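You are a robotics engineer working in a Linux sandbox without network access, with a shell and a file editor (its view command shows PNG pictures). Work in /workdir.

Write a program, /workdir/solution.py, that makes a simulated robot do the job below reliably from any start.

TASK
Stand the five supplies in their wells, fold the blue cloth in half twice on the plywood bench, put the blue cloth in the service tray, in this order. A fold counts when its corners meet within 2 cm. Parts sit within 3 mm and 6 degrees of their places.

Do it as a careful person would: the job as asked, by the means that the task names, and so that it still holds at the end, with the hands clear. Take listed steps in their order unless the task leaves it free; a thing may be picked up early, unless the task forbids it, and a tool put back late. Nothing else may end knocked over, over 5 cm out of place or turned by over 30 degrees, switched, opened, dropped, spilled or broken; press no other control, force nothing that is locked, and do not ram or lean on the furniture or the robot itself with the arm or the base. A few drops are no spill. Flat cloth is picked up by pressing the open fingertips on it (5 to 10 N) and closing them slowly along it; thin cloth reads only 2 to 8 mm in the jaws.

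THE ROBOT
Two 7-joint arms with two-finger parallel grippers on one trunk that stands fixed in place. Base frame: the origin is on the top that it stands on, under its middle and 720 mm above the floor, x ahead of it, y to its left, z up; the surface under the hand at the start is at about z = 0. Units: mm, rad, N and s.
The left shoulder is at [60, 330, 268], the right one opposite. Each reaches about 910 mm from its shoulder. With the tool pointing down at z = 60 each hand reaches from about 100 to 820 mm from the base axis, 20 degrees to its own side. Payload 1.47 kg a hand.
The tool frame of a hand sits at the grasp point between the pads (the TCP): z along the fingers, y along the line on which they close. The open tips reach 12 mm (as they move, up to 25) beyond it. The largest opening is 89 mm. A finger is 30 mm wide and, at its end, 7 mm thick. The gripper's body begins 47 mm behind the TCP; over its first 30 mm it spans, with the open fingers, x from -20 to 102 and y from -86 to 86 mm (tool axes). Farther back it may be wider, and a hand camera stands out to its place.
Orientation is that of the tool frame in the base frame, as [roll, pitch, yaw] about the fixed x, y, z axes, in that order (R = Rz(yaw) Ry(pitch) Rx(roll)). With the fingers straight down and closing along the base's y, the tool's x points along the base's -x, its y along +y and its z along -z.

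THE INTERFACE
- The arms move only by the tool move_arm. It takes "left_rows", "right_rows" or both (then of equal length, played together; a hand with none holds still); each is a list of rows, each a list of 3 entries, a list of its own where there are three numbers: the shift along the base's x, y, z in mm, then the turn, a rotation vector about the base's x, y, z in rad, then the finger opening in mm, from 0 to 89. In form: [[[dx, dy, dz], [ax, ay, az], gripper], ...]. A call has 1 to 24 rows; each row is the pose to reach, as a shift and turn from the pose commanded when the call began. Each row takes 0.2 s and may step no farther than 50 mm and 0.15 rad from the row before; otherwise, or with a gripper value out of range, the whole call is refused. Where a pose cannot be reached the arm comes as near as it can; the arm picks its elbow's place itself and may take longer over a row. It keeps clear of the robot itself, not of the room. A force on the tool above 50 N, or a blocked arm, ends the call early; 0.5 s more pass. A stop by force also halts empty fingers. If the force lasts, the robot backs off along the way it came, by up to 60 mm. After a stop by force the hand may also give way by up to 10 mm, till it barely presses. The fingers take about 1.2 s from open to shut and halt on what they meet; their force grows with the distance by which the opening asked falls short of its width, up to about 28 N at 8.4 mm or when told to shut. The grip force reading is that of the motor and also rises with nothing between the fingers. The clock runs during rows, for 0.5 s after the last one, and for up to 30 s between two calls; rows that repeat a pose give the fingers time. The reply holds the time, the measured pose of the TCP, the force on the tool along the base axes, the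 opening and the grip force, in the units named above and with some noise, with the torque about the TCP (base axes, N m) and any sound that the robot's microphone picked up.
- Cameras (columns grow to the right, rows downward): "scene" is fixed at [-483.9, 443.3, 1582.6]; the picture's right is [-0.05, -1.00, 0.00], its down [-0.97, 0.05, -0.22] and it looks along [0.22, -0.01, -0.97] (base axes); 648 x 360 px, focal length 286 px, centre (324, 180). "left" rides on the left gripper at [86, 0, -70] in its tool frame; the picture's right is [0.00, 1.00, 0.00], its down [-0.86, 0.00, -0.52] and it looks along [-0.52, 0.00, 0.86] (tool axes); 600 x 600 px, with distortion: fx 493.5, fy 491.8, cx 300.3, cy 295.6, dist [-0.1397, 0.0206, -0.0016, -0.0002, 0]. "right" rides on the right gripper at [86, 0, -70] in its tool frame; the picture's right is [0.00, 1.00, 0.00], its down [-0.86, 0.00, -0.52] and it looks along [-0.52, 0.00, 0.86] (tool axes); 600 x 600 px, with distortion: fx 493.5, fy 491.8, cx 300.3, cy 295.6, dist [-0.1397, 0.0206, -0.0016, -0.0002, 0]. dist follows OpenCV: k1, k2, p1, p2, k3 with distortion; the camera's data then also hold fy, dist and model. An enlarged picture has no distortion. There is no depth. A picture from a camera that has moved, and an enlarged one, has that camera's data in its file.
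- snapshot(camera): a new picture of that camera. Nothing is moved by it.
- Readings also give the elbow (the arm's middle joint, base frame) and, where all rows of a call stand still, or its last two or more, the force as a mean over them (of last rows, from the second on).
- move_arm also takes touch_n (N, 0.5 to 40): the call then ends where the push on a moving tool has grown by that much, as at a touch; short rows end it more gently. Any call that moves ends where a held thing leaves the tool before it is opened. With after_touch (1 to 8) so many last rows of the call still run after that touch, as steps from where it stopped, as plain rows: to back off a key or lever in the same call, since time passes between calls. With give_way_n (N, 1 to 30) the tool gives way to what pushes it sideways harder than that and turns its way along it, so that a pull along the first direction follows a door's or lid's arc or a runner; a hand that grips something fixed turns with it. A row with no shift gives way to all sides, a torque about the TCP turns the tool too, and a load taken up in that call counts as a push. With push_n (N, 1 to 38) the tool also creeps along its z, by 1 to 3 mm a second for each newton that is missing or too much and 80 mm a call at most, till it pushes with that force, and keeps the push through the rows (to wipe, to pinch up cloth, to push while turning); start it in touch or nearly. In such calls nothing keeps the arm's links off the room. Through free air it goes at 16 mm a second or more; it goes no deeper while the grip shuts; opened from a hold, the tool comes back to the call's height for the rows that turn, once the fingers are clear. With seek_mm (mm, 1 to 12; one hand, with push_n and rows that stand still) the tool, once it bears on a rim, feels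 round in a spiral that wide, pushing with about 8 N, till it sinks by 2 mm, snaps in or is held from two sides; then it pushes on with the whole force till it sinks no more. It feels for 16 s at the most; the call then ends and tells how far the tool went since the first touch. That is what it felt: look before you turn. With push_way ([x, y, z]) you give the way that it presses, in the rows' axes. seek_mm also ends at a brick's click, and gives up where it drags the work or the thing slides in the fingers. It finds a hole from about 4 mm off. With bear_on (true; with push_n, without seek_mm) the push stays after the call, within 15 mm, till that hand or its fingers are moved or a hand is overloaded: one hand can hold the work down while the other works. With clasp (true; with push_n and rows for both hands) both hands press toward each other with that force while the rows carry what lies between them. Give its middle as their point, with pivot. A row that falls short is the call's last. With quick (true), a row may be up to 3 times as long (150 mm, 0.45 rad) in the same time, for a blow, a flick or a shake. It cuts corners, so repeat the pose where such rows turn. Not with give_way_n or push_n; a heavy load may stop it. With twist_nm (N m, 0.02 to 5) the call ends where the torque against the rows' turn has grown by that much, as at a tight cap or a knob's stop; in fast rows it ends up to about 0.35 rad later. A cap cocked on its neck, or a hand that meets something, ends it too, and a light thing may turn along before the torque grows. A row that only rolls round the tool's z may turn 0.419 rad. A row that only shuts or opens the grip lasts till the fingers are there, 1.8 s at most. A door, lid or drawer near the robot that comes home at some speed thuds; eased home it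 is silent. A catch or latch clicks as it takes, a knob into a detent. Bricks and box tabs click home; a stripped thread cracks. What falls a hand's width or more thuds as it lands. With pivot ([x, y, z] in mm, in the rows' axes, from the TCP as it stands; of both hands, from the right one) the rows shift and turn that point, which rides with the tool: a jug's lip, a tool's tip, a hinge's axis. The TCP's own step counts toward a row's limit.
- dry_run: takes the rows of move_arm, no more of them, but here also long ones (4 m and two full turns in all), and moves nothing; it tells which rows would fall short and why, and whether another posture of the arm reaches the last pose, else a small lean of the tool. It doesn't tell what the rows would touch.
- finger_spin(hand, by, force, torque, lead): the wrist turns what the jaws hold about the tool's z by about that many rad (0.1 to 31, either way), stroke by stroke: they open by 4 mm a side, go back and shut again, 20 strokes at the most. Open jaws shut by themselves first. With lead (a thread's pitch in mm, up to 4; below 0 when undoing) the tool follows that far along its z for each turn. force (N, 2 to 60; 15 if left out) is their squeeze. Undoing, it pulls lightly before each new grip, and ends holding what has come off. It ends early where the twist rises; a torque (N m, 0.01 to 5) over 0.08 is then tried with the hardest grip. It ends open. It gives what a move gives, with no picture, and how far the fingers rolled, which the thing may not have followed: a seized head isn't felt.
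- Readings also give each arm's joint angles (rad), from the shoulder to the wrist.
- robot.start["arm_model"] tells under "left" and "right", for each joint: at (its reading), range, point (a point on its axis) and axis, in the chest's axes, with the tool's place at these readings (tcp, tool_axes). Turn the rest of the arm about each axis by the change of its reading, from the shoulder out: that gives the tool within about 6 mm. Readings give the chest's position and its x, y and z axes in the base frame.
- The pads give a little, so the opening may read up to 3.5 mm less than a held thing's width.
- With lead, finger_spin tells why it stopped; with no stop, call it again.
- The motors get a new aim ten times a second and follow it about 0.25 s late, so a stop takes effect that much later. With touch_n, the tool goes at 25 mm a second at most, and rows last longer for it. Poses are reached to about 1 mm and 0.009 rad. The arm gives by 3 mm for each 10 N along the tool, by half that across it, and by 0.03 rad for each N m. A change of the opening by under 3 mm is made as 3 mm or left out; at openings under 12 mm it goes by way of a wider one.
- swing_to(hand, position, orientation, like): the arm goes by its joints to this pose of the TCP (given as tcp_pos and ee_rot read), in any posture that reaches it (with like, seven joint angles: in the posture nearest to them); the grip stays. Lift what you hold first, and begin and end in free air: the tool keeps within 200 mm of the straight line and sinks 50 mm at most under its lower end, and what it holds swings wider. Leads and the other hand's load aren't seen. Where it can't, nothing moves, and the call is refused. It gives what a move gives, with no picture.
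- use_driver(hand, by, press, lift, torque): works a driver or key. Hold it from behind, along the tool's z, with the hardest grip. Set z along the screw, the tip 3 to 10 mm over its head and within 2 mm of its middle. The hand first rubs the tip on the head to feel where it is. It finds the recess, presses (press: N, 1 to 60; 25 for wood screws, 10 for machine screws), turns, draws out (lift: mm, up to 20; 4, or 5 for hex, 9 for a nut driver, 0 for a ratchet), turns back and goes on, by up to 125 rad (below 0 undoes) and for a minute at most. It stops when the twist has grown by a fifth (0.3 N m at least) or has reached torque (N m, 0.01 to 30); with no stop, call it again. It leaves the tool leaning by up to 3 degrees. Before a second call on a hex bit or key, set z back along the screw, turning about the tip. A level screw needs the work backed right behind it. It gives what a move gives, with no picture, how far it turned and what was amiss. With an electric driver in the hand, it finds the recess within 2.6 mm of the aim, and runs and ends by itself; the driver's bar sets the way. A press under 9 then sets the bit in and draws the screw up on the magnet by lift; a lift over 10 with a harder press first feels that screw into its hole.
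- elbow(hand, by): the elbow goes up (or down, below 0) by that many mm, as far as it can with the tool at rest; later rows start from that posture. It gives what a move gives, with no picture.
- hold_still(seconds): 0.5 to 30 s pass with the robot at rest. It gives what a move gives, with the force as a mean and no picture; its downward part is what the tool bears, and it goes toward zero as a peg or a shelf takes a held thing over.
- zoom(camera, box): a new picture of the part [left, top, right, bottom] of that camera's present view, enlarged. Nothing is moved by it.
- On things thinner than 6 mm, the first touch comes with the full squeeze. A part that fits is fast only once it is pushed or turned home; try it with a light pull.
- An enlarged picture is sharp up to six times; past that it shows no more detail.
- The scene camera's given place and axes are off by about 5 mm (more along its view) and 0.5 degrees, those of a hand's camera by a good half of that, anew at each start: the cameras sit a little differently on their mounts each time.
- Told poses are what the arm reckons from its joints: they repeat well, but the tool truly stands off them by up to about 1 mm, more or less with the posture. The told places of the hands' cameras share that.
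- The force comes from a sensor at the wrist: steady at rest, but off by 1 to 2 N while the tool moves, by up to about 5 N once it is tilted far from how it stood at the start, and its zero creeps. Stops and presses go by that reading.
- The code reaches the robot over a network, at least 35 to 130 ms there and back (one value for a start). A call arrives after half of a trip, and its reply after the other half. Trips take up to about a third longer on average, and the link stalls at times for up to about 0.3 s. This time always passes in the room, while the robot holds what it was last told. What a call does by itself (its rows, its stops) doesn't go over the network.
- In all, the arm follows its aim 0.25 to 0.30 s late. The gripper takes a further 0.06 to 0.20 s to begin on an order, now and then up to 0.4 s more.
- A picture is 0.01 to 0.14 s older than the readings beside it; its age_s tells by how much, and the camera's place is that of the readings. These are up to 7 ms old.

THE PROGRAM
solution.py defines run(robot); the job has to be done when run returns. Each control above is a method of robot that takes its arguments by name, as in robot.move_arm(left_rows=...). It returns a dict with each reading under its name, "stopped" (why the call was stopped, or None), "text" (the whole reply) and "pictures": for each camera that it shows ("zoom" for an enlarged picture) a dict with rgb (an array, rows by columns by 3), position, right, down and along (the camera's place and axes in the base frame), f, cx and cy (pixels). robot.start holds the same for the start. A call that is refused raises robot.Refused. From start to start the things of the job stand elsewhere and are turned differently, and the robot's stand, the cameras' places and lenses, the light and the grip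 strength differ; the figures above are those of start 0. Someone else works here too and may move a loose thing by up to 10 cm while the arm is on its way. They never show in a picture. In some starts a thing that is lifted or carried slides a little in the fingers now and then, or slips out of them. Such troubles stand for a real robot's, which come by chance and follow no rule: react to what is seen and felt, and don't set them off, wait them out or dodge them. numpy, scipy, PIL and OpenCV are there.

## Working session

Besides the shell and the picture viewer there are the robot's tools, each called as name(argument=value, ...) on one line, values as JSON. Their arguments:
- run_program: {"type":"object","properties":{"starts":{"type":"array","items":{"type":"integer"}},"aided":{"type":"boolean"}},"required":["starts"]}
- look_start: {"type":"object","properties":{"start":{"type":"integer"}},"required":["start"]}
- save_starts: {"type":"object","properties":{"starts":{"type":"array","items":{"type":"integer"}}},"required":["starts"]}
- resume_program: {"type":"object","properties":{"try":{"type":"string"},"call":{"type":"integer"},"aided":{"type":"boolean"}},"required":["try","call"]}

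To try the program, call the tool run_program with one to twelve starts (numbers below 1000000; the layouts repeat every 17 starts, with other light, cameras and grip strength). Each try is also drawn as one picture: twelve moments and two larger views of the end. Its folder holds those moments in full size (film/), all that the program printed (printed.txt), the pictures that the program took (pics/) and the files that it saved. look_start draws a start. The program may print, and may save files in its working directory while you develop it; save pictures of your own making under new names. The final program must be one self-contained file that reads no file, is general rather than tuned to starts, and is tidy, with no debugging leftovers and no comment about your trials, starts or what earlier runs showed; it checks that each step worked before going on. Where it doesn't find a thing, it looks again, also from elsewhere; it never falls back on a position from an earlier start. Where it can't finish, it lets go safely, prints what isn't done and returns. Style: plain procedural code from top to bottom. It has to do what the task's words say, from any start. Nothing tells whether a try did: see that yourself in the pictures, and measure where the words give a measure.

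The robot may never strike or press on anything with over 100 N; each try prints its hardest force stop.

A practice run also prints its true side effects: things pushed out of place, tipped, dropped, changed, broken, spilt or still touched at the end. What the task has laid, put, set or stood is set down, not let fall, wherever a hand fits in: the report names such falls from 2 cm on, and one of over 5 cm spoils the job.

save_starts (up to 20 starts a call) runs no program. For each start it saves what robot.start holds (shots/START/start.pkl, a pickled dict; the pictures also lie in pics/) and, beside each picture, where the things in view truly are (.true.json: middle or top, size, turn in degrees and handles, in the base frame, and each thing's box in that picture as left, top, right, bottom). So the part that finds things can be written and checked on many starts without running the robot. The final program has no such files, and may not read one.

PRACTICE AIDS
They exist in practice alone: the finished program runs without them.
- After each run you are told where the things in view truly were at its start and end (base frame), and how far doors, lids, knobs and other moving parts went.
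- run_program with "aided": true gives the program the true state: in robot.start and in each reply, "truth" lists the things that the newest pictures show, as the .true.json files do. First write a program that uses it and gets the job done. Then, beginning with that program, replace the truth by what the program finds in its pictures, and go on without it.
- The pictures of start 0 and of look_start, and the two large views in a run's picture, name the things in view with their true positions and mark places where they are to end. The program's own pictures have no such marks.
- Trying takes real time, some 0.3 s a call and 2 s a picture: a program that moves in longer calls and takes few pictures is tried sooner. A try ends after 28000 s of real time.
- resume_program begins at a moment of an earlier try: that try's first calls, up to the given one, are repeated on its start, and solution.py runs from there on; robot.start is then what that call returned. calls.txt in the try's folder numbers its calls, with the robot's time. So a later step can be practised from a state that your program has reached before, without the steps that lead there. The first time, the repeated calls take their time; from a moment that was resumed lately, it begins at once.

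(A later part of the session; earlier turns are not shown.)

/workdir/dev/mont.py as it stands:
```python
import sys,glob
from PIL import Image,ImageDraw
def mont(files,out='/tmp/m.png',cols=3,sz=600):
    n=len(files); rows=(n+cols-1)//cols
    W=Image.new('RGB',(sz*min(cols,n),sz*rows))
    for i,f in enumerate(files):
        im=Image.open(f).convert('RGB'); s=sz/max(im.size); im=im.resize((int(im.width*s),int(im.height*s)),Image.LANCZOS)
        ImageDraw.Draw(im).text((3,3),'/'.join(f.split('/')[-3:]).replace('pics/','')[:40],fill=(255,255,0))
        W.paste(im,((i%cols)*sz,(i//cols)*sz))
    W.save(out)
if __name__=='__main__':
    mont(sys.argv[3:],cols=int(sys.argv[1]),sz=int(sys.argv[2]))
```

View /tmp/m.png

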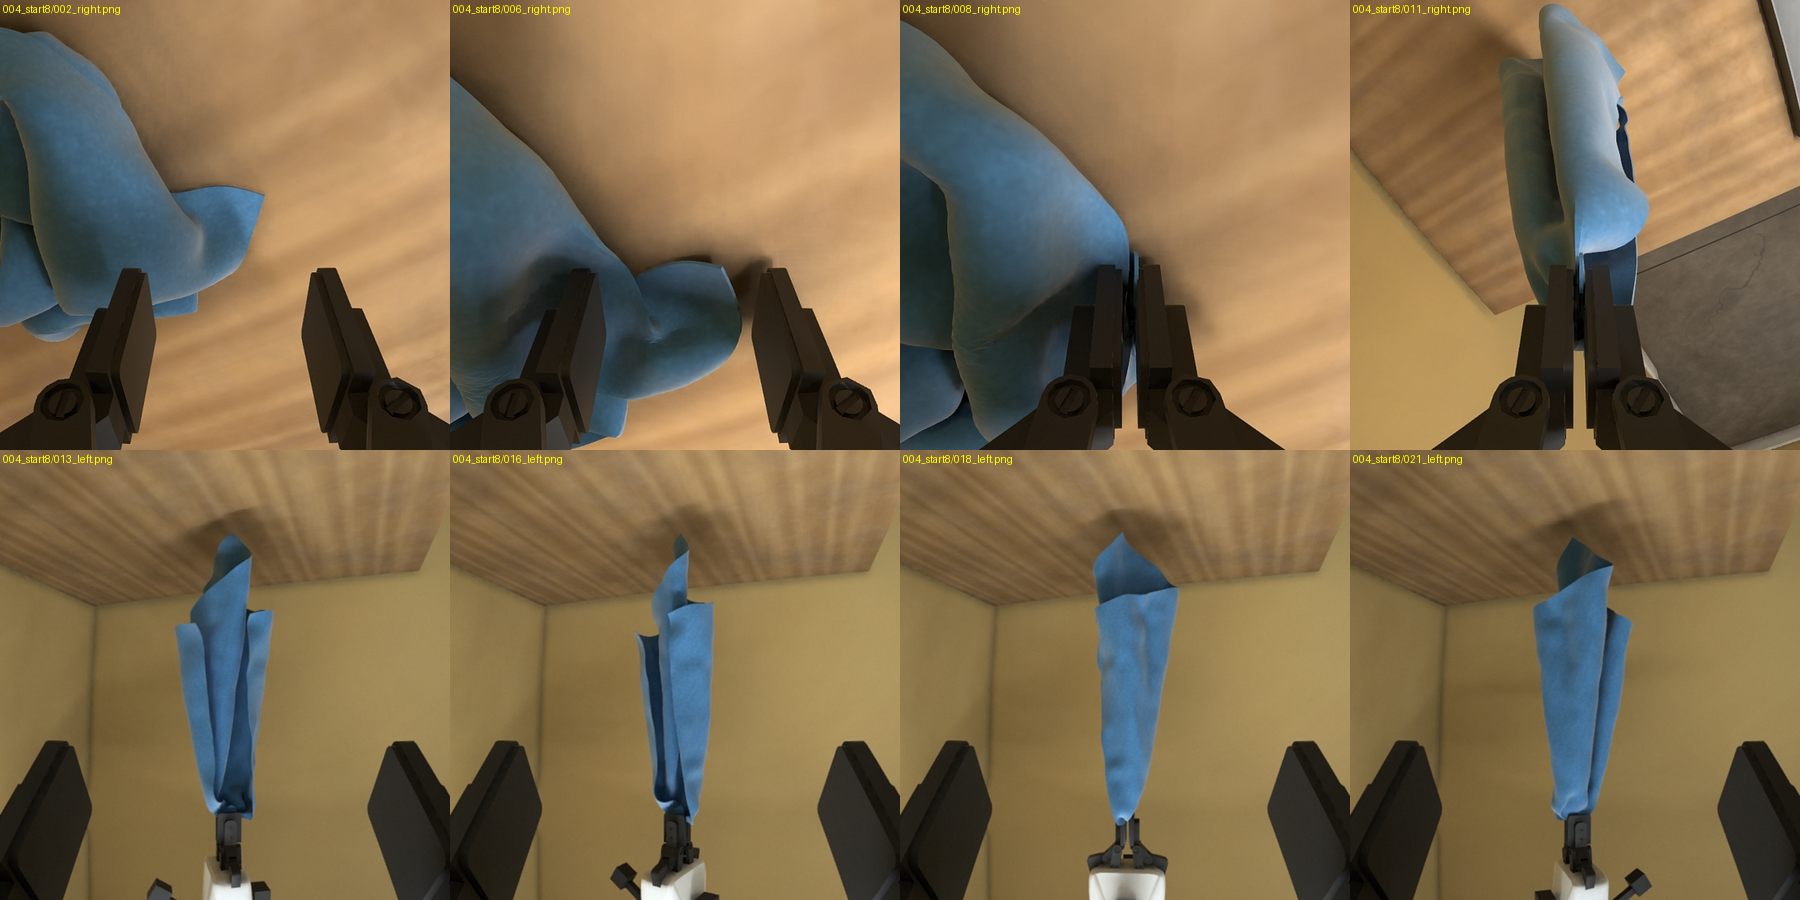

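```bash
cd /workdir; cat > dev/kin.py <<'E'
import numpy as np, pickle
from scipy.spatial.transform import Rotation as Rot
M=pickle.load(open('/workdir/shots/0/start.pkl','rb'))['arm_model']
CH=np.array([0,0,268.])
def fk(h,q):
    m=M[h]; R=np.eye(3); t=np.zeros(3); P=[];A=[]
    for p,a,q0,qi in zip(m['point'],m['axis'],m['at'],q):
        p=np.array(p);a=np.array(a)/np.linalg.norm(a)
        P.append(R@p+t+CH);A.append(R@a)
        Ri=Rot.from_rotvec(a*(qi-q0)).as_matrix()
        t=t+R@(p-Ri@p); R=R@Ri
    return R@np.array(m['tcp'])+t+CH,R@np.array(m['tool_axes']).T,np.array(P),np.array(A)
if __name__=='__main__':
    np.set_printoptions(precision=2,suppress=True)
    for h in M:
        print(h); [print(x) for x in fk(h,np.zeros(7))]
    print(fk('left',[1.92, -0.229, -0.937, 2.262, -0.295, 0.134, -3.058])[:2])
E
python3 dev/kin.py
cat > dev/lib1.py <<'E'
import numpy as np, cv2, time, pickle, json
from scipy.spatial.transform import Rotation as Rot
S={}
FLIP=np.diag([-1.,1,-1])
SHOULDER={'left':np.array([60.,330]),'right':np.array([60.,-330])}
def unit(v):
    v=np.asarray(v,float); return v/max(np.linalg.norm(v),1e-9)
def heading(v): return np.arctan2(v[1],v[0])
def way(a): return np.array([np.cos(a),np.sin(a)])
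def matrix(p):
    return Rot.from_rotvec([p[4],-p[3],0]).as_matrix()@Rot.from_euler('z',p[5]).as_matrix()@FLIP
def unwrap(h,p):
    p=np.array(p,float); base=heading(p[:2]-SHOULDER[h])
    p[5]=base+(p[5]-base)%(2*np.pi); return p
def from_matrix(pos,R):
    z=R[:,2]; lean=unit(z[:2])*np.arccos(np.clip(-z[2],-1,1))
    T=Rot.from_rotvec([lean[1],-lean[0],0]).as_matrix().T@R@FLIP
    return np.array([*pos,*lean,np.arctan2(T[1,0],T[0,0])])
def pose(h):
    r=S['r']; p=from_matrix(r[h+'_tcp_pos'],Rot.from_euler('xyz',r[h+'_ee_rot']).as_matrix())
    want=heading(p[:2]-SHOULDER[h])+np.pi-r[h+'_joint angles'][6]
    p[5]=want+(p[5]-want+np.pi)%(2*np.pi)-np.pi
    return p
def log(r,hs,tag=''):
    for h in hs:
        print(f"{r['time']:6.1f} {tag} {h} {r[h+'_tcp_pos']} F{r[h+'_wrist_force']} w{r[h+'_gripper_width']} g{r[h+'_gripper_force']} q{np.round(r[h+'_joint angles'],2).tolist()}")
    std=('time:','left_','right_','chest','left joints','right joints')
    for l in r['text'].split('\n'):
        if not l.startswith(std): print('    >>',l)
def move(paths,step=45.,turn=0.135,**kw):
    "paths: {hand:[pose7,...]} with pose7=(x,y,z,leanx,leany,yaw,grip)"
    way_={h:[np.array([*pose(h),S['grip'][h]])]+[np.array(p,float) for p in ps] for h,ps in paths.items()}
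    rows={h:[] for h in paths}
    for i in range(len(next(iter(paths.values())))):
        n=1
        for h,w in way_.items():
            d=w[i+1]-w[i]; n=max(n,np.linalg.norm(d[:3])/step,(np.linalg.norm(d[3:5])+abs(d[5]))/turn)
        n=int(np.ceil(n))
        for h,w in way_.items():
            rows[h]+=[w[i]+(w[i+1]-w[i])*k/n for k in range(1,n+1)]
    total=len(next(iter(rows.values()))); k=0
    while k<total:
        args={}; m=min(24,total-k)
        for h in paths:
            p0=pose(h); R0=matrix(p0)
            args[h+'_rows']=[[(p[:3]-p0[:3]).tolist(),Rot.from_matrix(matrix(p)@R0.T).as_rotvec().tolist(),float(np.clip(p[6],0,89))] for p in rows[h][k:k+m]]
            far=[i for i,r in enumerate(args[h+'_rows']) if np.linalg.norm(r[1])>2.4]
            if far: m=min(m,far[0])
        r=S['r']=S['robot'].move_arm(**{a:v[:m] for a,v in args.items()},**kw); k+=m
        for h in paths: S['grip'][h]=rows[h][k-1][6]
        log(r,paths)
        if r['stopped'] or 'short by' in r['text']: return False
    return True
def P(h,xy,z,yaw,lean=(0,0),grip=None):
    return np.array([*unwrap(h,[xy[0],xy[1],z,lean[0],lean[1],yaw]),S['grip'][h] if grip is None else grip])
def snap(c):
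    r=S['robot'].snapshot(camera=c); S['truth']=r.get('truth')
    t=truth('blue cloth')
    if t: print('   cloth',t['own_corners'],t['lies_open'],t['top_z'])
    return r['pictures'][c]
def truth(name):
    for t in S['truth'] or []:
        if t['name']==name and 'centre' in t: return t
def begin(robot):
    S.update(robot=robot,r=robot.start,truth=robot.start.get('truth'),grip={h:(89. if robot.start[h+'_gripper_width']>85 else 0. if robot.start[h+'_gripper_width']<10 else robot.start[h+'_gripper_width']) for h in SHOULDER})
CAM_AT=np.array([86,0,-70.]); CAM_TILT=np.radians(31.15)
def eye(h,cam,target,yaw,grip=None):
    "pose that puts the camera at cam looking at target"
    a=unit(np.array(target,float)-cam); d=np.array([*way(yaw),0]); d=unit(d-a*(d@a)); r=np.cross(d,a)
    c,s=np.cos(CAM_TILT),np.sin(CAM_TILT)
    R=np.array([r,d,a]).T@np.array([[0,1,0],[-c,0,-s],[-s,0,c]])
    p=from_matrix(np.array(cam,float)-R@CAM_AT,R)
    return P(h,p[:2],p[2],p[5],p[3:5],grip)
D=np.radians
E
cat dev/lib1.py > solution.py; cat >> solution.py <<'E'
def run(robot):
    begin(robot); t0=time.time()
    tray=np.array(truth('service tray')['centre'][:2]); mat=np.array(truth('supplies mat')['centre'][:2])
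    U=way(D(-45));V=way(D(45)); wells=tray-V*122
    move({'left':[P('left',(420,80),330,D(90))],'right':[P('right',(480,-450),330,D(90))]},step=130,turn=0.4,quick=True)
    move({'left':[eye('left',np.array([*(mat+V*60),480]),[*mat,0],D(225))]},step=130,turn=0.4,quick=True)
    snap('left')
    move({'left':[eye('left',np.array([*(wells+V*40),300]),[*wells,0],D(225))]},step=130,turn=0.4,quick=True)
    snap('left')
    move({'left':[eye('left',np.array([*(wells+V*200),250]),[*wells,0],D(225))]},step=130,turn=0.4,quick=True)
    snap('left')
    move({'left':[eye('left',np.array([*(wells),300]),[*wells,0],D(135))]},step=130,turn=0.4,quick=True)
    snap('left')
    move({'left':[eye('left',np.array([*(wells),300]),[*wells,0],D(45))]},step=130,turn=0.4,quick=True)
    snap('left')
    print(time.time()-t0)
    if abs(tray[0]-346)<3:
        move({'left':[eye('left',np.array([480,-80,400]),[480,-450,390],D(-90)+np.pi)]},step=130,turn=0.4,quick=True) if 0 else None
        move({'left':[P('left',(420,-130),340,D(90),(0,-D(110)))]},step=130,turn=0.4,quick=True)
        for yaw,g in ((90,89),(180,89),(270,40),(180,0)):
            move({'right':[P('right',(440,-400),280,D(yaw),grip=g)]*3},step=130,turn=0.4,quick=True)
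            snap('left')
        move({'left':[P('left',(420,-30),400,D(90),(0,0))]},step=130,turn=0.4,quick=True)
        move({'right':[eye('right',np.array([450,-200,350]),[0,0,150],D(150))]},step=130,turn=0.4,quick=True)
        snap('right')
E
```

```text
left
[ -41.12  329.93 1150.26]
[[-1.  0.  0.]
 [-0. -1. -0.]
 [ 0. -0.  1.]]
[[  60.    330.    268.  ]
 [  60.    330.    268.  ]
 [  60.04  329.97  561.06]
 [ 112.52  330.    561.  ]
 [  35.04  329.98  903.45]
 [  35.04  329.98  903.45]
 [ -41.05  329.96 1000.46]]
[[ 0.  0. -1.]
 [-0.  1.  0.]
 [-0.  0. -1.]
 [-0.  1. -0.]
 [-0.  0. -1.]
 [-0.  1.  0.]
 [-0.  0. -1.]]
right
[ -40.98 -329.99 1150.33]
[[-1. -0.  0.]
 [ 0. -1.  0.]
 [ 0.  0.  1.]]
[[  60.   -330.    268.  ]
 [  60.   -330.    268.  ]
 [  60.06 -330.    561.07]
 [ 112.53 -330.03  561.06]
 [  35.09 -329.96  903.6 ]
 [  35.09 -329.96  903.6 ]
 [ -40.94 -329.97 1000.53]]
[[ 0.  0.  1.]
 [ 0.  1.  0.]
 [ 0.  0.  1.]
 [ 0.  1. -0.]
 [ 0.  0.  1.]
 [-0.  1. -0.]
 [ 0.  0.  1.]]
(array([ 379.2 , -156.52,  352.44]), array([[-0.28,  0.89,  0.36],
       [ 0.56,  0.46, -0.69],
       [-0.78,  0.  , -0.63]]))
```

run_program(starts=[8,2,14,1], aided=true)

```text
start 8: the program ran to its end; ended at 19 s after 23 calls; force stops 0; side effects: none; picture: runs/005_start8/film.png
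truly, at the start (base frame, mm): contact spray can middle [76.0, 152.0, 19.0], turned -132.0 degrees; flux bottle middle [118.0, 45.0, 47.0], turned 135.0 degrees; solder tube middle [151.0, -103.0, 12.0], turned 139.0 degrees; glue tube middle [312.0, 3.0, 42.0], turned -110.0 degrees; paste jar middle [273.0, 175.0, 22.0], turned -47.0 degrees; blue cloth middle [590.0, -598.0, 21.0], its own corners [[658.0, -687.0, 8.0], [667.0, -590.0, 1.0], [561.0, -501.0, 1.0], [540.0, -690.0, 1.0]], 20% lying open; plywood bench top [134.0, -219.0, 0.0], turned 135.0 degrees; service tray top [370.0, -153.0, 4.0], turned 135.0 degrees; service tray middle [346.0, -177.0, 15.0], turned 135.0 degrees; supplies mat middle [205.0, 35.0, 6.0], turned 135.0 degrees
truly, at the end (base frame, mm): contact spray can middle [76.0, 152.0, 19.0], turned -132.0 degrees; flux bottle middle [118.0, 45.0, 47.0], turned 135.0 degrees; solder tube middle [151.0, -103.0, 12.0], turned 139.0 degrees; glue tube middle [312.0, 3.0, 42.0], turned -110.0 degrees; paste jar middle [273.0, 175.0, 22.0], turned -47.0 degrees; blue cloth middle [590.0, -598.0, 21.0], its own corners [[658.0, -687.0, 8.0], [667.0, -590.0, 1.0], [561.0, -501.0, 1.0], [540.0, -690.0, 1.0]], 20% lying open; plywood bench top [134.0, -219.0, 0.0], turned 135.0 degrees; service tray top [370.0, -153.0, 4.0], turned 135.0 degrees; service tray middle [346.0, -177.0, 15.0], turned 135.0 degrees; supplies mat middle [205.0, 35.0, 6.0], turned 135.0 degrees
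.0 mm and 0.244 rad)
   cloth [[658.0, -687.0, 8.0], [667.0, -590.0, 1.0], [561.0, -501.0, 1.0], [540.0, -690.0, 1.0]] 0.2 61.0
   7.2  left [385.4, -14.9, 338.1] F[0.2, -0.3, 0.0] w88.8 g0.0 q[0.1, 1.56, 2.49, 1.6, -1.53, 2.51, -3.06]
    >> left hand out of reach, approached as far as the arm can: row 1 (row 1: joint 7 at its end (1 is at the shoulder); short by 38.0 mm and 0.297 rad)
   cloth [[658.0, -687.0, 8.0], [667.0, -590.0, 1.0], [561.0, -501.0, 1.0], [540.0, -690.0, 1.0]] 0.2 61.0
   8.1  left [385.4, -14.9, 338.1] F[0.4, -0.4, 0.0] w88.8 g0.1 q[0.1, 1.56, 2.49, 1.6, -1.53, 2.51, -3.06]
    >> left hand out of reach, approached as far as the arm can: row 1 (row 1: joint 7 at its end (1 is at the shoulder); short by 24.0 mm and 0.332 rad)
   cloth [[658.0, -687.0, 8.0], [667.0, -590.0, 1.0], [561.0, -501.0, 1.0], [540.0, -690.0, 1.0]] 0.2 61.0
18.90187954902649
   9.0  left [385.4, -14.9, 338.1] F[0.3, -0.4, 0.0] w88.8 g0.1 q[0.1, 1.56, 2.49, 1.6, -1.53, 2.51, -3.06]
    >> left hand out of reach, approached as far as the arm can: row 1 (row 1: joint 7 at its end (1 is at the shoulder); short by 9.0 mm and 0.279 rad)
  10.6  right [439.6, -399.9, 280.4] F[-0.2, 0.0, 0.2] w88.8 g0.1 q[-0.57, -0.33, 0.34, 2.2, 0.12, 1.25, 1.29]
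   cloth [[658.0, -687.0, 8.0], [667.0, -590.0, 1.0], [561.0, -501.0, 1.0], [540.0, -690.0, 1.0]] 0.2 61.0
  12.5  right [440.1, -400.6, 279.8] F[0.0, 0.2, 0.1] w88.8 g0.1 q[-0.33, -0.31, 0.13, 2.2, 0.04, 1.25, -0.22]
   cloth [[658.0, -687.0, 8.0], [667.0, -590.0, 1.0], [561.0, -501.0, 1.0], [540.0, -690.0, 1.0]] 0.2 61.0
  14.3  right [440.1, -400.1, 279.9] F[0.0, 0.2, 0.1] w39.6 g0.0 q[-0.15, -0.31, -0.03, 2.21, -0.01, 1.24, -1.74]
   cloth [[658.0, -687.0, 8.0], [667.0, -590.0, 1.0], [561.0, -501.0, 1.0], [540.0, -690.0, 1.0]] 0.2 61.0
  16.2  right [440.5, -399.9, 279.6] F[0.1, 0.2, 0.1] w0.0 g22.4 q[-0.34, -0.31, 0.14, 2.21, 0.04, 1.24, -0.22]
   cloth [[658.0, -687.0, 8.0], [667.0, -590.0, 1.0], [561.0, -501.0, 1.0], [540.0, -690.0, 1.0]] 0.2 61.0
  17.1  left [385.4, -14.9, 338.1] F[0.3, -0.5, 0.0] w88.8 g0.0 q[0.1, 1.56, 2.49, 1.6, -1.53, 2.51, -3.06]
    >> left hand out of reach, approached as far as the arm can: row 1 (row 1: joint 7 at its end (1 is at the shoulder); short by 9.0 mm and 0.384 rad)
  18.5  right [352.0, -145.4, 345.4] F[-0.2, 0.6, 0.4] w0.0 g23.0 q[-0.15, 0.01, 0.48, 1.73, 0.33, 1.98, 0.97]
   cloth [[658.0, -687.0, 8.0], [667.0, -590.0, 1.0], [561.0, -501.0, 1.0], [540.0, -690.0, 1.0]] 0.2 61.0

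start 2: the program ran to its end; ended at 9 s after 11 calls; force stops 0; side effects: none; picture: runs/005_start2/film.png
truly, at the start (base frame, mm): contact spray can middle [147.0, -28.0, 62.0], turned -109.0 degrees; flux bottle middle [65.0, 171.0, 16.0], turned 45.0 degrees; solder tube middle [249.0, 184.0, 12.0], turned -36.0 degrees; glue tube middle [120.0, 214.0, 10.0], turned 40.0 degrees; paste jar middle [124.0, 49.0, 36.0], turned 52.0 degrees; blue cloth middle [532.0, -486.0, 24.0], its own corners [[607.0, -559.0, 3.0], [600.0, -480.0, 1.0], [505.0, -403.0, 2.0], [486.0, -577.0, 1.0]], 19% lying open; plywood bench top [99.0, -184.0, 0.0], turned 135.0 degrees; service tray top [335.0, -117.0, 4.0], turned 135.0 degrees; service tray middle [311.0, -141.0, 15.0], turned 135.0 degrees; supplies mat middle [170.0, 71.0, 6.0], turned 135.0 degrees
truly, at the end (base frame, mm): contact spray can middle [147.0, -28.0, 62.0], turned -109.0 degrees; flux bottle middle [65.0, 171.0, 16.0], turned 45.0 degrees; solder tube middle [249.0, 184.0, 12.0], turned -36.0 degrees; glue tube middle [120.0, 214.0, 10.0], turned 40.0 degrees; paste jar middle [124.0, 49.0, 36.0], turned 52.0 degrees; blue cloth middle [532.0, -486.0, 24.0], its own corners [[607.0, -559.0, 3.0], [600.0, -480.0, 1.0], [505.0, -403.0, 2.0], [486.0, -577.0, 1.0]], 19% lying open; plywood bench top [99.0, -184.0, 0.0], turned 135.0 degrees; service tray top [335.0, -117.0, 4.0], turned 135.0 degrees; supplies mat middle [170.0, 71.0, 6.0], turned 135.0 degrees; service tray middle [311.0, -141.0, 15.0], turned 135.0 degrees
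   3.4  left [450.5, 8.1, 273.5] F[0.1, -0.1, -0.1] w88.8 g0.2 q[-0.19, 1.57, 2.24, 1.68, -1.48, 2.23, -3.06]
   3.4  right [476.4, -428.3, 318.8] F[-0.3, 0.2, -0.2] w88.8 g0.0 q[-1.0, -0.24, 0.69, 1.97, 0.15, 1.36, 2.25]
    >> left hand out of reach, approached as far as the arm can: row 4 (row 4: joint 7 at its end (1 is at the shoulder); short by 4.0 mm and 0.14 rad)
   4.8  left [176.6, 78.4, 380.4] F[0.2, -0.1, -0.1] w88.8 g0.0 q[0.27, 1.33, 2.47, 1.88, -0.78, 2.69, -2.86]
   cloth [[607.0, -559.0, 3.0], [600.0, -480.0, 1.0], [505.0, -403.0, 2.0], [486.0, -577.0, 1.0]] 0.19 68.0
   6.0  left [189.4, -26.5, 321.2] F[-0.1, 0.1, 0.1] w88.8 g0.1 q[0.49, 1.48, 2.35, 1.75, -1.22, 2.73, -3.06]
    >> left hand out of reach, approached as far as the arm can: row 2 (row 2: the arm would meet the robot's body; short by 121.0 mm and 0.0 rad)
   cloth [[607.0, -559.0, 3.0], [600.0, -480.0, 1.0], [505.0, -403.0, 2.0], [486.0, -577.0, 1.0]] 0.19 68.0
   6.9  left [190.2, -26.9, 320.7] F[0.0, 0.2, 0.1] w88.8 g0.0 q[0.49, 1.48, 2.35, 1.76, -1.22, 2.73, -3.06]
    >> left hand out of reach, approached as far as the arm can: row 1 (row 1: the arm would meet the robot's body; short by 106.0 mm and 0.279 rad)
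   cloth [[607.0, -559.0, 3.0], [600.0, -480.0, 1.0], [505.0, -403.0, 2.0], [486.0, -577.0, 1.0]] 0.19 68.0
   7.8  left [190.2, -26.9, 320.8] F[0.0, 0.1, 0.2] w88.8 g0.0 q[0.49, 1.48, 2.35, 1.76, -1.22, 2.73, -3.06]
    >> left hand out of reach, approached as far as the arm can: row 1 (row 1: the arm would meet the robot's body; short by 36.0 mm and 0.262 rad)
   cloth [[607.0, -559.0, 3.0], [600.0, -480.0, 1.0], [505.0, -403.0, 2.0], [486.0, -577.0, 1.0]] 0.19 68.0
   8.8  left [190.2, -26.9, 320.8] F[-0.2, 0.1, 0.2] w88.8 g0.1 q[0.49, 1.48, 2.35, 1.76, -1.22, 2.73, -3.06]
    >> left hand out of reach, approached as far as the arm can: row 1 (row 1: the arm would meet the robot's body; short by 20.0 mm and 0.297 rad)
   cloth [[607.0, -559.0, 3.0], [600.0, -480.0, 1.0], [505.0, -403.0, 2.0], [486.0, -577.0, 1.0]] 0.19 68.0
19.946271896362305

start 14: the program ran to its end; ended at 9 s after 11 calls; force stops 0; side effects: none; picture: runs/005_start14/film.png
truly, at the start (base frame, mm): contact spray can middle [157.0, 104.0, 62.0], turned -57.0 degrees; flux bottle middle [98.0, 209.0, 16.0], turned 49.0 degrees; solder tube middle [200.0, 25.0, 47.0], turned -42.0 degrees; glue tube middle [56.0, 154.0, 10.0], turned -132.0 degrees; paste jar middle [220.0, 148.0, 36.0], turned 100.0 degrees; blue cloth middle [617.0, -517.0, 19.0], its own corners [[632.0, -637.0, 8.0], [692.0, -576.0, 1.0], [607.0, -435.0, 1.0], [550.0, -588.0, 10.0]], 22% lying open; plywood bench top [99.0, -184.0, 0.0], turned 135.0 degrees; service tray top [335.0, -117.0, 4.0], turned 135.0 degrees; service tray middle [311.0, -141.0, 15.0], turned 135.0 degrees; supplies mat middle [169.0, 67.0, 6.0], turned 139.0 degrees
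truly, at the end (base frame, mm): contact spray can middle [157.0, 104.0, 62.0], turned -57.0 degrees; flux bottle middle [98.0, 209.0, 16.0], turned 49.0 degrees; solder tube middle [200.0, 25.0, 47.0], turned -42.0 degrees; glue tube middle [56.0, 154.0, 10.0], turned -132.0 degrees; paste jar middle [220.0, 148.0, 36.0], turned 100.0 degrees; blue cloth middle [617.0, -517.0, 19.0], its own corners [[632.0, -637.0, 8.0], [692.0, -576.0, 1.0], [607.0, -435.0, 1.0], [550.0, -588.0, 10.0]], 22% lying open; plywood bench top [99.0, -184.0, 0.0], turned 135.0 degrees; service tray top [335.0, -117.0, 4.0], turned 135.0 degrees; supplies mat middle [169.0, 67.0, 6.0], turned 139.0 degrees; service tray middle [311.0, -141.0, 15.0], turned 135.0 degrees
   3.1  left [450.6, 25.9, 333.8] F[0.2, 0.1, -0.2] w88.7 g0.1 q[-0.09, 1.52, 2.42, 1.55, -1.52, 2.41, -3.06]
   3.1  right [449.2, -430.6, 283.4] F[0.2, -0.3, -0.2] w88.7 g0.0 q[-1.03, -0.34, 0.68, 2.14, 0.22, 1.27, 2.17]
    >> left hand out of reach, approached as far as the arm can: row 4 (row 4: joint 7 at its end (1 is at the shoulder); short by 3.0 mm and 0.14 rad)
   4.6  left [175.7, 74.7, 380.2] F[-0.1, 0.4, -0.2] w88.7 g0.1 q[0.28, 1.32, 2.46, 1.88, -0.8, 2.69, -2.88]
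   cloth [[632.0, -637.0, 8.0], [692.0, -576.0, 1.0], [607.0, -435.0, 1.0], [550.0, -588.0, 10.0]] 0.22 64.0
   5.9  left [188.8, -29.0, 320.7] F[-0.2, 0.6, 0.3] w88.7 g0.1 q[0.5, 1.48, 2.35, 1.75, -1.23, 2.73, -3.06]
    >> left hand out of reach, approached as far as the arm can: row 2 (row 2: the arm would meet the robot's body; short by 120.0 mm and 0.0 rad)
   cloth [[632.0, -637.0, 8.0], [692.0, -576.0, 1.0], [607.0, -435.0, 1.0], [550.0, -588.0, 10.0]] 0.22 64.0
   6.9  left [189.0, -28.8, 320.9] F[-0.3, 0.5, 0.0] w88.7 g0.2 q[0.49, 1.48, 2.35, 1.75, -1.23, 2.73, -3.06]
    >> left hand out of reach, approached as far as the arm can: row 1 (row 1: the arm would meet the robot's body; short by 105.0 mm and 0.279 rad)
   cloth [[632.0, -637.0, 8.0], [692.0, -576.0, 1.0], [607.0, -435.0, 1.0], [550.0, -588.0, 10.0]] 0.22 64.0
   7.9  left [189.0, -28.8, 320.9] F[-0.3, 0.5, 0.1] w88.7 g0.1 q[0.49, 1.48, 2.35, 1.75, -1.23, 2.73, -3.06]
    >> left hand out of reach, approached as far as the arm can: row 1 (row 1: the arm would meet the robot's body; short by 36.0 mm and 0.262 rad)
   cloth [[632.0, -637.0, 8.0], [692.0, -576.0, 1.0], [607.0, -435.0, 1.0], [550.0, -588.0, 10.0]] 0.22 64.0
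   9.0  left [189.0, -28.8, 320.9] F[-0.2, 0.4, 0.0] w88.7 g0.0 q[0.49, 1.48, 2.35, 1.75, -1.23, 2.73, -3.06]
    >> left hand out of reach, approached as far as the arm can: row 1 (row 1: the arm would meet the robot's body; short by 20.0 mm and 0.297 rad)
   cloth [[632.0, -637.0, 8.0], [692.0, -576.0, 1.0], [607.0, -435.0, 1.0], [550.0, -588.0, 10.0]] 0.22 64.0
19.482948064804077

start 1: the program ran to its end; ended at 9 s after 11 calls; force stops 0; side effects: none; picture: runs/005_start1/film.png
truly, at the start (base frame, mm): contact spray can middle [99.0, 173.0, 62.0], turned 23.0 degrees; flux bottle middle [139.0, 110.0, 47.0], turned 151.0 degrees; glue tube middle [10.0, 170.0, 10.0], turned 43.0 degrees; paste jar middle [194.0, 144.0, 36.0], turned -33.0 degrees; blue cloth middle [483.0, -496.0, 21.0], its own corners [[532.0, -598.0, 8.0], [554.0, -506.0, 1.0], [461.0, -427.0, 1.0], [420.0, -587.0, 9.0]], 22% lying open; plywood bench top [64.0, -148.0, 0.0], turned 135.0 degrees; service tray top [300.0, -82.0, 4.0], turned 135.0 degrees; service tray middle [276.0, -106.0, 15.0], turned 135.0 degrees; supplies mat middle [134.0, 106.0, 6.0], turned 135.0 degrees
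truly, at the end (base frame, mm): contact spray can middle [99.0, 173.0, 62.0], turned 23.0 degrees; flux bottle middle [139.0, 110.0, 47.0], turned 151.0 degrees; solder tube middle [165.0, 4.0, 47.0], turned 27.0 degrees; glue tube middle [10.0, 170.0, 10.0], turned 43.0 degrees; paste jar middle [194.0, 144.0, 36.0], turned -33.0 degrees; blue cloth middle [483.0, -496.0, 21.0], its own corners [[532.0, -598.0, 8.0], [554.0, -506.0, 1.0], [461.0, -427.0, 1.0], [420.0, -587.0, 9.0]], 22% lying open; plywood bench top [64.0, -148.0, 0.0], turned 135.0 degrees; service tray top [300.0, -82.0, 4.0], turned 135.0 degrees; service tray middle [276.0, -106.0, 15.0], turned 135.0 degrees; supplies mat middle [134.0, 106.0, 6.0], turned 135.0 degrees
   3.3  left [449.9, 24.6, 269.5] F[0.1, -0.1, 0.1] w88.8 g0.0 q[-0.22, 1.61, 2.27, 1.72, -1.49, 2.27, -3.06]
   3.3  right [410.7, -402.7, 311.4] F[0.3, -0.1, 0.1] w88.8 g0.0 q[-0.77, -0.46, 0.46, 2.2, 0.2, 1.38, 2.22]
    >> left hand out of reach, approached as far as the arm can: row 4 (row 4: joint 7 at its end (1 is at the shoulder); short by 4.0 mm and 0.14 rad)
   4.8  left [141.4, 112.5, 381.1] F[0.4, 0.4, 0.5] w88.8 g0.0 q[0.25, 1.31, 2.5, 1.98, -0.61, 2.62, -2.72]
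   cloth [[532.0, -598.0, 8.0], [554.0, -506.0, 1.0], [461.0, -427.0, 1.0], [420.0, -587.0, 9.0]] 0.22 60.0
   6.1  left [164.7, -68.4, 276.5] F[1.0, 0.6, 0.4] w88.8 g0.0 q[0.61, 1.59, 2.31, 1.73, -1.38, 2.72, -3.06]
    >> left hand out of reach, approached as far as the arm can: row 2 (row 2: the arm would meet the robot's body; short by 32.0 mm and 0.0 rad)
   cloth [[532.0, -598.0, 8.0], [554.0, -506.0, 1.0], [461.0, -427.0, 1.0], [420.0, -587.0, 9.0]] 0.22 60.0
   7.1  left [164.7, -68.4, 276.4] F[1.0, 0.5, 0.5] w88.8 g0.0 q[0.61, 1.59, 2.31, 1.74, -1.39, 2.72, -3.06]
    >> left hand out of reach, approached as far as the arm can: row 1 (row 1: joint 7 at its end (1 is at the shoulder); short by 70.0 mm and 0.279 rad)
   cloth [[532.0, -598.0, 8.0], [554.0, -506.0, 1.0], [461.0, -427.0, 1.0], [420.0, -587.0, 9.0]] 0.22 60.0
   8.1  left [164.8, -68.4, 276.4] F[0.9, 0.5, 0.5] w88.8 g0.1 q[0.61, 1.59, 2.31, 1.74, -1.39, 2.72, -3.06]
    >> left hand out of reach, approached as far as the arm can: row 1 (row 1: joint 7 at its end (1 is at the shoulder); short by 21.0 mm and 0.262 rad)
   cloth [[532.0, -598.0, 8.0], [554.0, -506.0, 1.0], [461.0, -427.0, 1.0], [420.0, -587.0, 9.0]] 0.22 60.0
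   9.1  left [164.8, -68.4, 276.4] F[1.1, 0.6, 0.4] w88.8 g0.0 q[0.61, 1.59, 2.31, 1.74, -1.39, 2.72, -3.06]
    >> left hand out of reach, approached as far as the arm can: row 1 (row 1: joint 7 at its end (1 is at the shoulder); short by 12.0 mm and 0.297 rad)
   cloth [[532.0, -598.0, 8.0], [554.0, -506.0, 1.0], [461.0, -427.0, 1.0], [420.0, -587.0, 9.0]] 0.22 60.0
20.41791009902954
```

```bash
cd /workdir; ls -l --time-style=full-iso runs/005_*/printed.txt solution.py; python3 - <<'E'
s=open('dev/lib1.py').read()
s=s.replace("+np.pi-r[h+'_joint angles'][6]","+np.pi+r[h+'_joint angles'][6]*(1 if h=='left' else -1)")
s=s.replace("S={}\n","S={}\nLOG=open('log.txt','a',buffering=1)\ndef note(*a): print(*a,file=LOG)\n")
s=s.replace('        print(f"{r','        note(f"{r').replace("print('    >>'","note('    >>'").replace("print('   cloth'","note('   cloth'")
open('dev/lib1.py','w').write(s)
E
sed -n '/^def run/,$p' solution.py > dev/exp.py; cat dev/lib1.py dev/exp.py > solution.py
```

```text
-rw-r--r-- 1 agent agent 2082 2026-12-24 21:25:51.588162746 +0000 runs/005_start1/printed.txt
-rw-r--r-- 1 agent agent 2079 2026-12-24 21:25:49.092162655 +0000 runs/005_start14/printed.txt
-rw-r--r-- 1 agent agent 2073 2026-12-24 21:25:49.684162677 +0000 runs/005_start2/printed.txt
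-rw-r--r-- 1 agent agent 3858 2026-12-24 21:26:11.360163469 +0000 runs/005_start8/printed.txt
-rw-r--r-- 1 agent agent 5484 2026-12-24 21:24:52.372745321 +0000 solution.py
```

run_program(starts=[8,2,14], aided=true)

```text
start 8: the program ran to its end; ended at 25 s after 23 calls; force stops 0; side effects: none; picture: runs/006_start8/film.png
truly, at the start (base frame, mm): contact spray can middle [76.0, 152.0, 19.0], turned -132.0 degrees; flux bottle middle [118.0, 45.0, 47.0], turned 135.0 degrees; solder tube middle [151.0, -103.0, 12.0], turned 139.0 degrees; glue tube middle [312.0, 3.0, 42.0], turned -110.0 degrees; paste jar middle [273.0, 175.0, 22.0], turned -47.0 degrees; blue cloth middle [590.0, -598.0, 21.0], its own corners [[658.0, -687.0, 8.0], [667.0, -590.0, 1.0], [561.0, -501.0, 1.0], [540.0, -690.0, 1.0]], 20% lying open; plywood bench top [134.0, -219.0, 0.0], turned 135.0 degrees; service tray top [370.0, -153.0, 4.0], turned 135.0 degrees; service tray middle [346.0, -177.0, 15.0], turned 135.0 degrees; supplies mat middle [205.0, 35.0, 6.0], turned 135.0 degrees
truly, at the end (base frame, mm): contact spray can middle [76.0, 152.0, 19.0], turned -132.0 degrees; flux bottle middle [118.0, 45.0, 47.0], turned 135.0 degrees; solder tube middle [151.0, -103.0, 12.0], turned 139.0 degrees; glue tube middle [312.0, 3.0, 42.0], turned -110.0 degrees; paste jar middle [273.0, 175.0, 22.0], turned -47.0 degrees; blue cloth middle [590.0, -598.0, 21.0], its own corners [[658.0, -687.0, 8.0], [667.0, -590.0, 1.0], [561.0, -501.0, 1.0], [540.0, -690.0, 1.0]], 20% lying open; plywood bench top [134.0, -219.0, 0.0], turned 135.0 degrees; service tray top [370.0, -153.0, 4.0], turned 135.0 degrees; service tray middle [346.0, -177.0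, 15.0], turned 135.0 degrees; supplies mat middle [205.0, 35.0, 6.0], turned 135.0 degrees
19.337222576141357

start 2: the program ran to its end; ended at 9 s after 11 calls; force stops 0; side effects: none; picture: runs/006_start2/film.png
truly, at the start (base frame, mm): contact spray can middle [147.0, -28.0, 62.0], turned -109.0 degrees; flux bottle middle [65.0, 171.0, 16.0], turned 45.0 degrees; solder tube middle [249.0, 184.0, 12.0], turned -36.0 degrees; glue tube middle [120.0, 214.0, 10.0], turned 40.0 degrees; paste jar middle [124.0, 49.0, 36.0], turned 52.0 degrees; blue cloth middle [532.0, -486.0, 24.0], its own corners [[607.0, -559.0, 3.0], [600.0, -480.0, 1.0], [505.0, -403.0, 2.0], [486.0, -577.0, 1.0]], 19% lying open; plywood bench top [99.0, -184.0, 0.0], turned 135.0 degrees; service tray top [335.0, -117.0, 4.0], turned 135.0 degrees; service tray middle [311.0, -141.0, 15.0], turned 135.0 degrees; supplies mat middle [170.0, 71.0, 6.0], turned 135.0 degrees
truly, at the end (base frame, mm): contact spray can middle [147.0, -28.0, 62.0], turned -109.0 degrees; flux bottle middle [65.0, 171.0, 16.0], turned 45.0 degrees; solder tube middle [249.0, 184.0, 12.0], turned -36.0 degrees; paste jar middle [124.0, 49.0, 36.0], turned 52.0 degrees; blue cloth middle [532.0, -486.0, 24.0], its own corners [[607.0, -559.0, 3.0], [600.0, -480.0, 1.0], [505.0, -403.0, 2.0], [486.0, -577.0, 1.0]], 19% lying open; plywood bench top [99.0, -184.0, 0.0], turned 135.0 degrees; service tray top [335.0, -117.0, 4.0], turned 135.0 degrees; service tray middle [311.0, -141.0, 15.0], turned 135.0 degrees; supplies mat middle [170.0, 71.0, 6.0], turned 135.0 degrees
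19.328778505325317

start 14: the program ran to its end; ended at 10 s after 11 calls; force stops 0; side effects: none; picture: runs/006_start14/film.png
truly, at the start (base frame, mm): contact spray can middle [157.0, 104.0, 62.0], turned -57.0 degrees; flux bottle middle [98.0, 209.0, 16.0], turned 49.0 degrees; solder tube middle [200.0, 25.0, 47.0], turned -42.0 degrees; glue tube middle [56.0, 154.0, 10.0], turned -132.0 degrees; paste jar middle [220.0, 148.0, 36.0], turned 100.0 degrees; blue cloth middle [617.0, -517.0, 19.0], its own corners [[632.0, -637.0, 8.0], [692.0, -576.0, 1.0], [607.0, -435.0, 1.0], [550.0, -588.0, 10.0]], 22% lying open; plywood bench top [99.0, -184.0, 0.0], turned 135.0 degrees; service tray top [335.0, -117.0, 4.0], turned 135.0 degrees; service tray middle [311.0, -141.0, 15.0], turned 135.0 degrees; supplies mat middle [169.0, 67.0, 6.0], turned 139.0 degrees
truly, at the end (base frame, mm): contact spray can middle [157.0, 104.0, 62.0], turned -57.0 degrees; flux bottle middle [98.0, 209.0, 16.0], turned 49.0 degrees; solder tube middle [200.0, 25.0, 47.0], turned -42.0 degrees; glue tube middle [56.0, 154.0, 10.0], turned -132.0 degrees; paste jar middle [220.0, 148.0, 36.0], turned 100.0 degrees; blue cloth middle [617.0, -517.0, 19.0], its own corners [[632.0, -637.0, 8.0], [692.0, -576.0, 1.0], [607.0, -435.0, 1.0], [550.0, -588.0, 10.0]], 22% lying open; plywood bench top [99.0, -184.0, 0.0], turned 135.0 degrees; service tray top [335.0, -117.0, 4.0], turned 135.0 degrees; service tray middle [311.0, -141.0, 15.0], turned 135.0 degrees; supplies mat middle [169.0, 67.0, 6.0], turned 139.0 degrees
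18.377465963363647
```

```bash
cd /workdir; ls runs/006_start8; grep -h -v cloth runs/006_start*/log.txt | cut -c1-200; python3 dev/mont.py 4 480 $(ls runs/006_start8/pics/*.png | grep -v 000_) $(ls runs/006_start{2,14}/pics/*.png | grep -v 000_ | sed -n '1p;6p')
```

```text
calls.txt
film
film.png
log.txt
pics
printed.txt
solution.py
   1.6  left [419.9, 80.1, 329.8] F[0.3, 0.0, -0.3] w88.7 g0.1 q[0.39, -0.14, 0.2, 1.9, 0.03, 1.38, -0.99]
   1.6  right [479.3, -450.1, 329.9] F[0.2, 0.3, 0.0] w88.7 g0.0 q[-0.88, -0.18, 0.55, 1.91, 0.1, 1.38, 1.21]
   3.7  left [175.1, 74.2, 380.9] F[-0.4, 0.2, -0.1] w88.7 g0.1 q[0.12, -0.91, 0.79, 2.08, 0.17, 1.74, 1.51]
   5.3  left [205.6, -143.9, 254.9] F[0.3, 0.2, 0.1] w88.7 g0.1 q[-0.68, -0.77, 1.69, 1.63, 0.36, 1.52, 1.76]
    >> left hand out of reach, approached as far as the arm can: row 3 (row 3: the arm would meet the other arm; short by 106.0 mm and 0.0 rad)
   6.5  left [298.3, -152.4, 191.3] F[-0.4, -0.2, -0.7] w88.7 g0.1 q[-1.03, -0.57, 1.88, 1.83, 0.73, 1.21, 1.39]
   8.4  left [225.1, -188.5, 195.4] F[0.3, -0.2, 0.2] w88.7 g0.1 q[-0.48, -0.39, 1.73, 2.18, 0.4, 0.55, 0.65]
    >> left hand out of reach, approached as far as the arm can: row 5 (row 5: the arm would meet the other arm; short by 11.0 mm and 0.157 rad)
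   9.4  left [226.2, -188.0, 194.9] F[0.1, 0.0, 0.1] w88.7 g0.0 q[-0.48, -0.38, 1.73, 2.18, 0.4, 0.55, 0.64]
    >> left hand out of reach, approached as far as the arm can: row 1 (row 1: the arm would meet the other arm; short by 4.0 mm and 0.262 rad)
   1.6  left [420.2, 80.2, 329.9] F[-0.2, -0.2, -0.1] w88.8 g0.2 q[0.51, -0.14, 0.09, 1.9, 0.02, 1.38, -0.98]
   1.6  right [480.0, -449.8, 329.6] F[-0.3, 0.1, -0.3] w88.8 g0.0 q[-0.87, -0.17, 0.54, 1.91, 0.09, 1.38, 1.22]
   3.8  left [176.9, 78.0, 380.6] F[0.1, 0.2, 0.0] w88.8 g0.0 q[0.22, -0.83, 0.75, 2.09, 0.11, 1.72, 1.58]
   5.3  left [205.1, -145.5, 253.7] F[-0.2, -0.2, 0.3] w88.8 g0.1 q[-0.7, -0.68, 1.78, 1.63, 0.26, 1.49, 1.83]
    >> left hand out of reach, approached as far as the arm can: row 3 (row 3: the arm would meet the other arm; short by 104.0 mm and 0.0 rad)
   6.4  left [298.3, -151.9, 190.8] F[-0.4, -0.2, -0.7] w88.8 g0.1 q[-1.08, -0.5, 1.96, 1.84, 0.66, 1.17, 1.43]
   8.3  left [225.9, -188.6, 195.0] F[-0.3, -0.1, 0.0] w88.8 g0.1 q[-0.54, -0.27, 1.81, 2.2, 0.18, 0.51, 0.81]
    >> left hand out of reach, approached as far as the arm can: row 5 (row 5: the arm would meet the other arm; short by 11.0 mm and 0.157 rad)
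   9.2  left [225.8, -188.7, 195.1] F[-0.5, 0.0, 0.1] w88.8 g0.0 q[-0.55, -0.26, 1.82, 2.2, 0.18, 0.5, 0.78]
    >> left hand out of reach, approached as far as the arm can: row 1 (row 1: the arm would meet the other arm; short by 4.0 mm and 0.262 rad)
   2.2  left [419.6, 79.6, 330.2] F[0.1, -0.3, 0.0] w88.8 g0.1 q[0.64, -0.14, -0.04, 1.9, -0.0, 1.38, -0.96]
   2.2  right [479.1, -451.5, 329.6] F[0.1, 0.0, 0.0] w88.8 g0.1 q[-0.62, -0.15, 0.32, 1.91, 0.04, 1.38, 1.25]
   5.1  left [212.7, 42.2, 380.5] F[0.1, -0.3, -0.2] w88.8 g0.0 q[0.46, -0.49, 0.67, 1.99, -0.11, 1.67, 1.83]
   6.6  left [246.7, -231.3, 223.0] F[-0.4, -0.5, -1.3] w88.8 g0.0 q[0.96, 0.77, 0.75, 1.12, -0.77, 1.75, 2.41]
    >> left hand out of reach, approached as far as the arm can: row 3 (row 3: the arm would meet the other arm; short by 45.0 mm and 0.0 rad)
   7.8  left [336.4, -187.6, 192.4] F[0.7, -0.1, -0.1] w88.8 g0.0 q[0.25, 0.61, 1.01, 1.63, -0.44, 1.13, 2.12]
   9.7  left [241.2, -233.6, 195.8] F[-0.1, -0.1, 0.4] w88.8 g0.2 q[0.27, 0.44, 1.16, 1.99, -1.01, 0.75, 1.36]
    >> left hand out of reach, approached as far as the arm can: row 6 (row 6: the arm would meet the other arm; short by 11.0 mm and 0.157 rad)
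  10.5  left [241.4, -233.6, 195.7] F[-0.1, 0.0, 0.1] w88.8 g0.1 q[0.26, 0.44, 1.16, 2.0, -1.01, 0.75, 1.35]
    >> left hand out of reach, approached as far as the arm can: row 1 (row 1: the arm would meet the other arm; short by 6.0 mm and 0.227 rad)
  13.2  left [420.8, -129.8, 339.7] F[0.2, 0.5, 1.0] w88.8 g0.1 q[0.01, 0.85, 0.67, 1.98, -1.18, -1.3, 0.18]
  15.2  right [441.5, -398.6, 280.5] F[0.1, 0.1, 0.2] w88.8 g0.1 q[-0.57, -0.33, 0.34, 2.2, 0.12, 1.25, 1.28]
  17.1  right [439.5, -400.1, 279.5] F[-0.2, 0.3, 0.0] w88.8 g0.1 q[-0.38, -0.32, 0.17, 2.21, 0.05, 1.24, -0.22]
  19.0  right [439.9, -399.7, 280.8] F[-0.1, 0.3, 0.1] w39.6 g0.0 q[-0.14, -0.31, -0.03, 2.21, -0.01, 1.24, -1.74]
  20.9  right [440.4, -400.3, 279.1] F[0.0, 0.1, 0.1] w0.0 g22.8 q[-0.38, -0.31, 0.18, 2.2, 0.05, 1.25, -0.23]
  23.1  left [420.0, -49.9, 388.7] F[-0.4, 0.2, 0.4] w88.8 g0.0 q[0.7, 0.74, -0.08, 0.5, -2.79, -1.66, 2.3]
    >> left hand out of reach, approached as far as the arm can: row 5 (row 5: joint 6 at its end (1 is at the shoulder); short by 23.0 mm and 0.384 rad)
  24.6  right [353.2, -146.3, 344.5] F[-0.2, 0.5, 0.2] w0.0 g22.6 q[-0.19, 0.01, 0.51, 1.73, 0.32, 1.98, 0.97]
```

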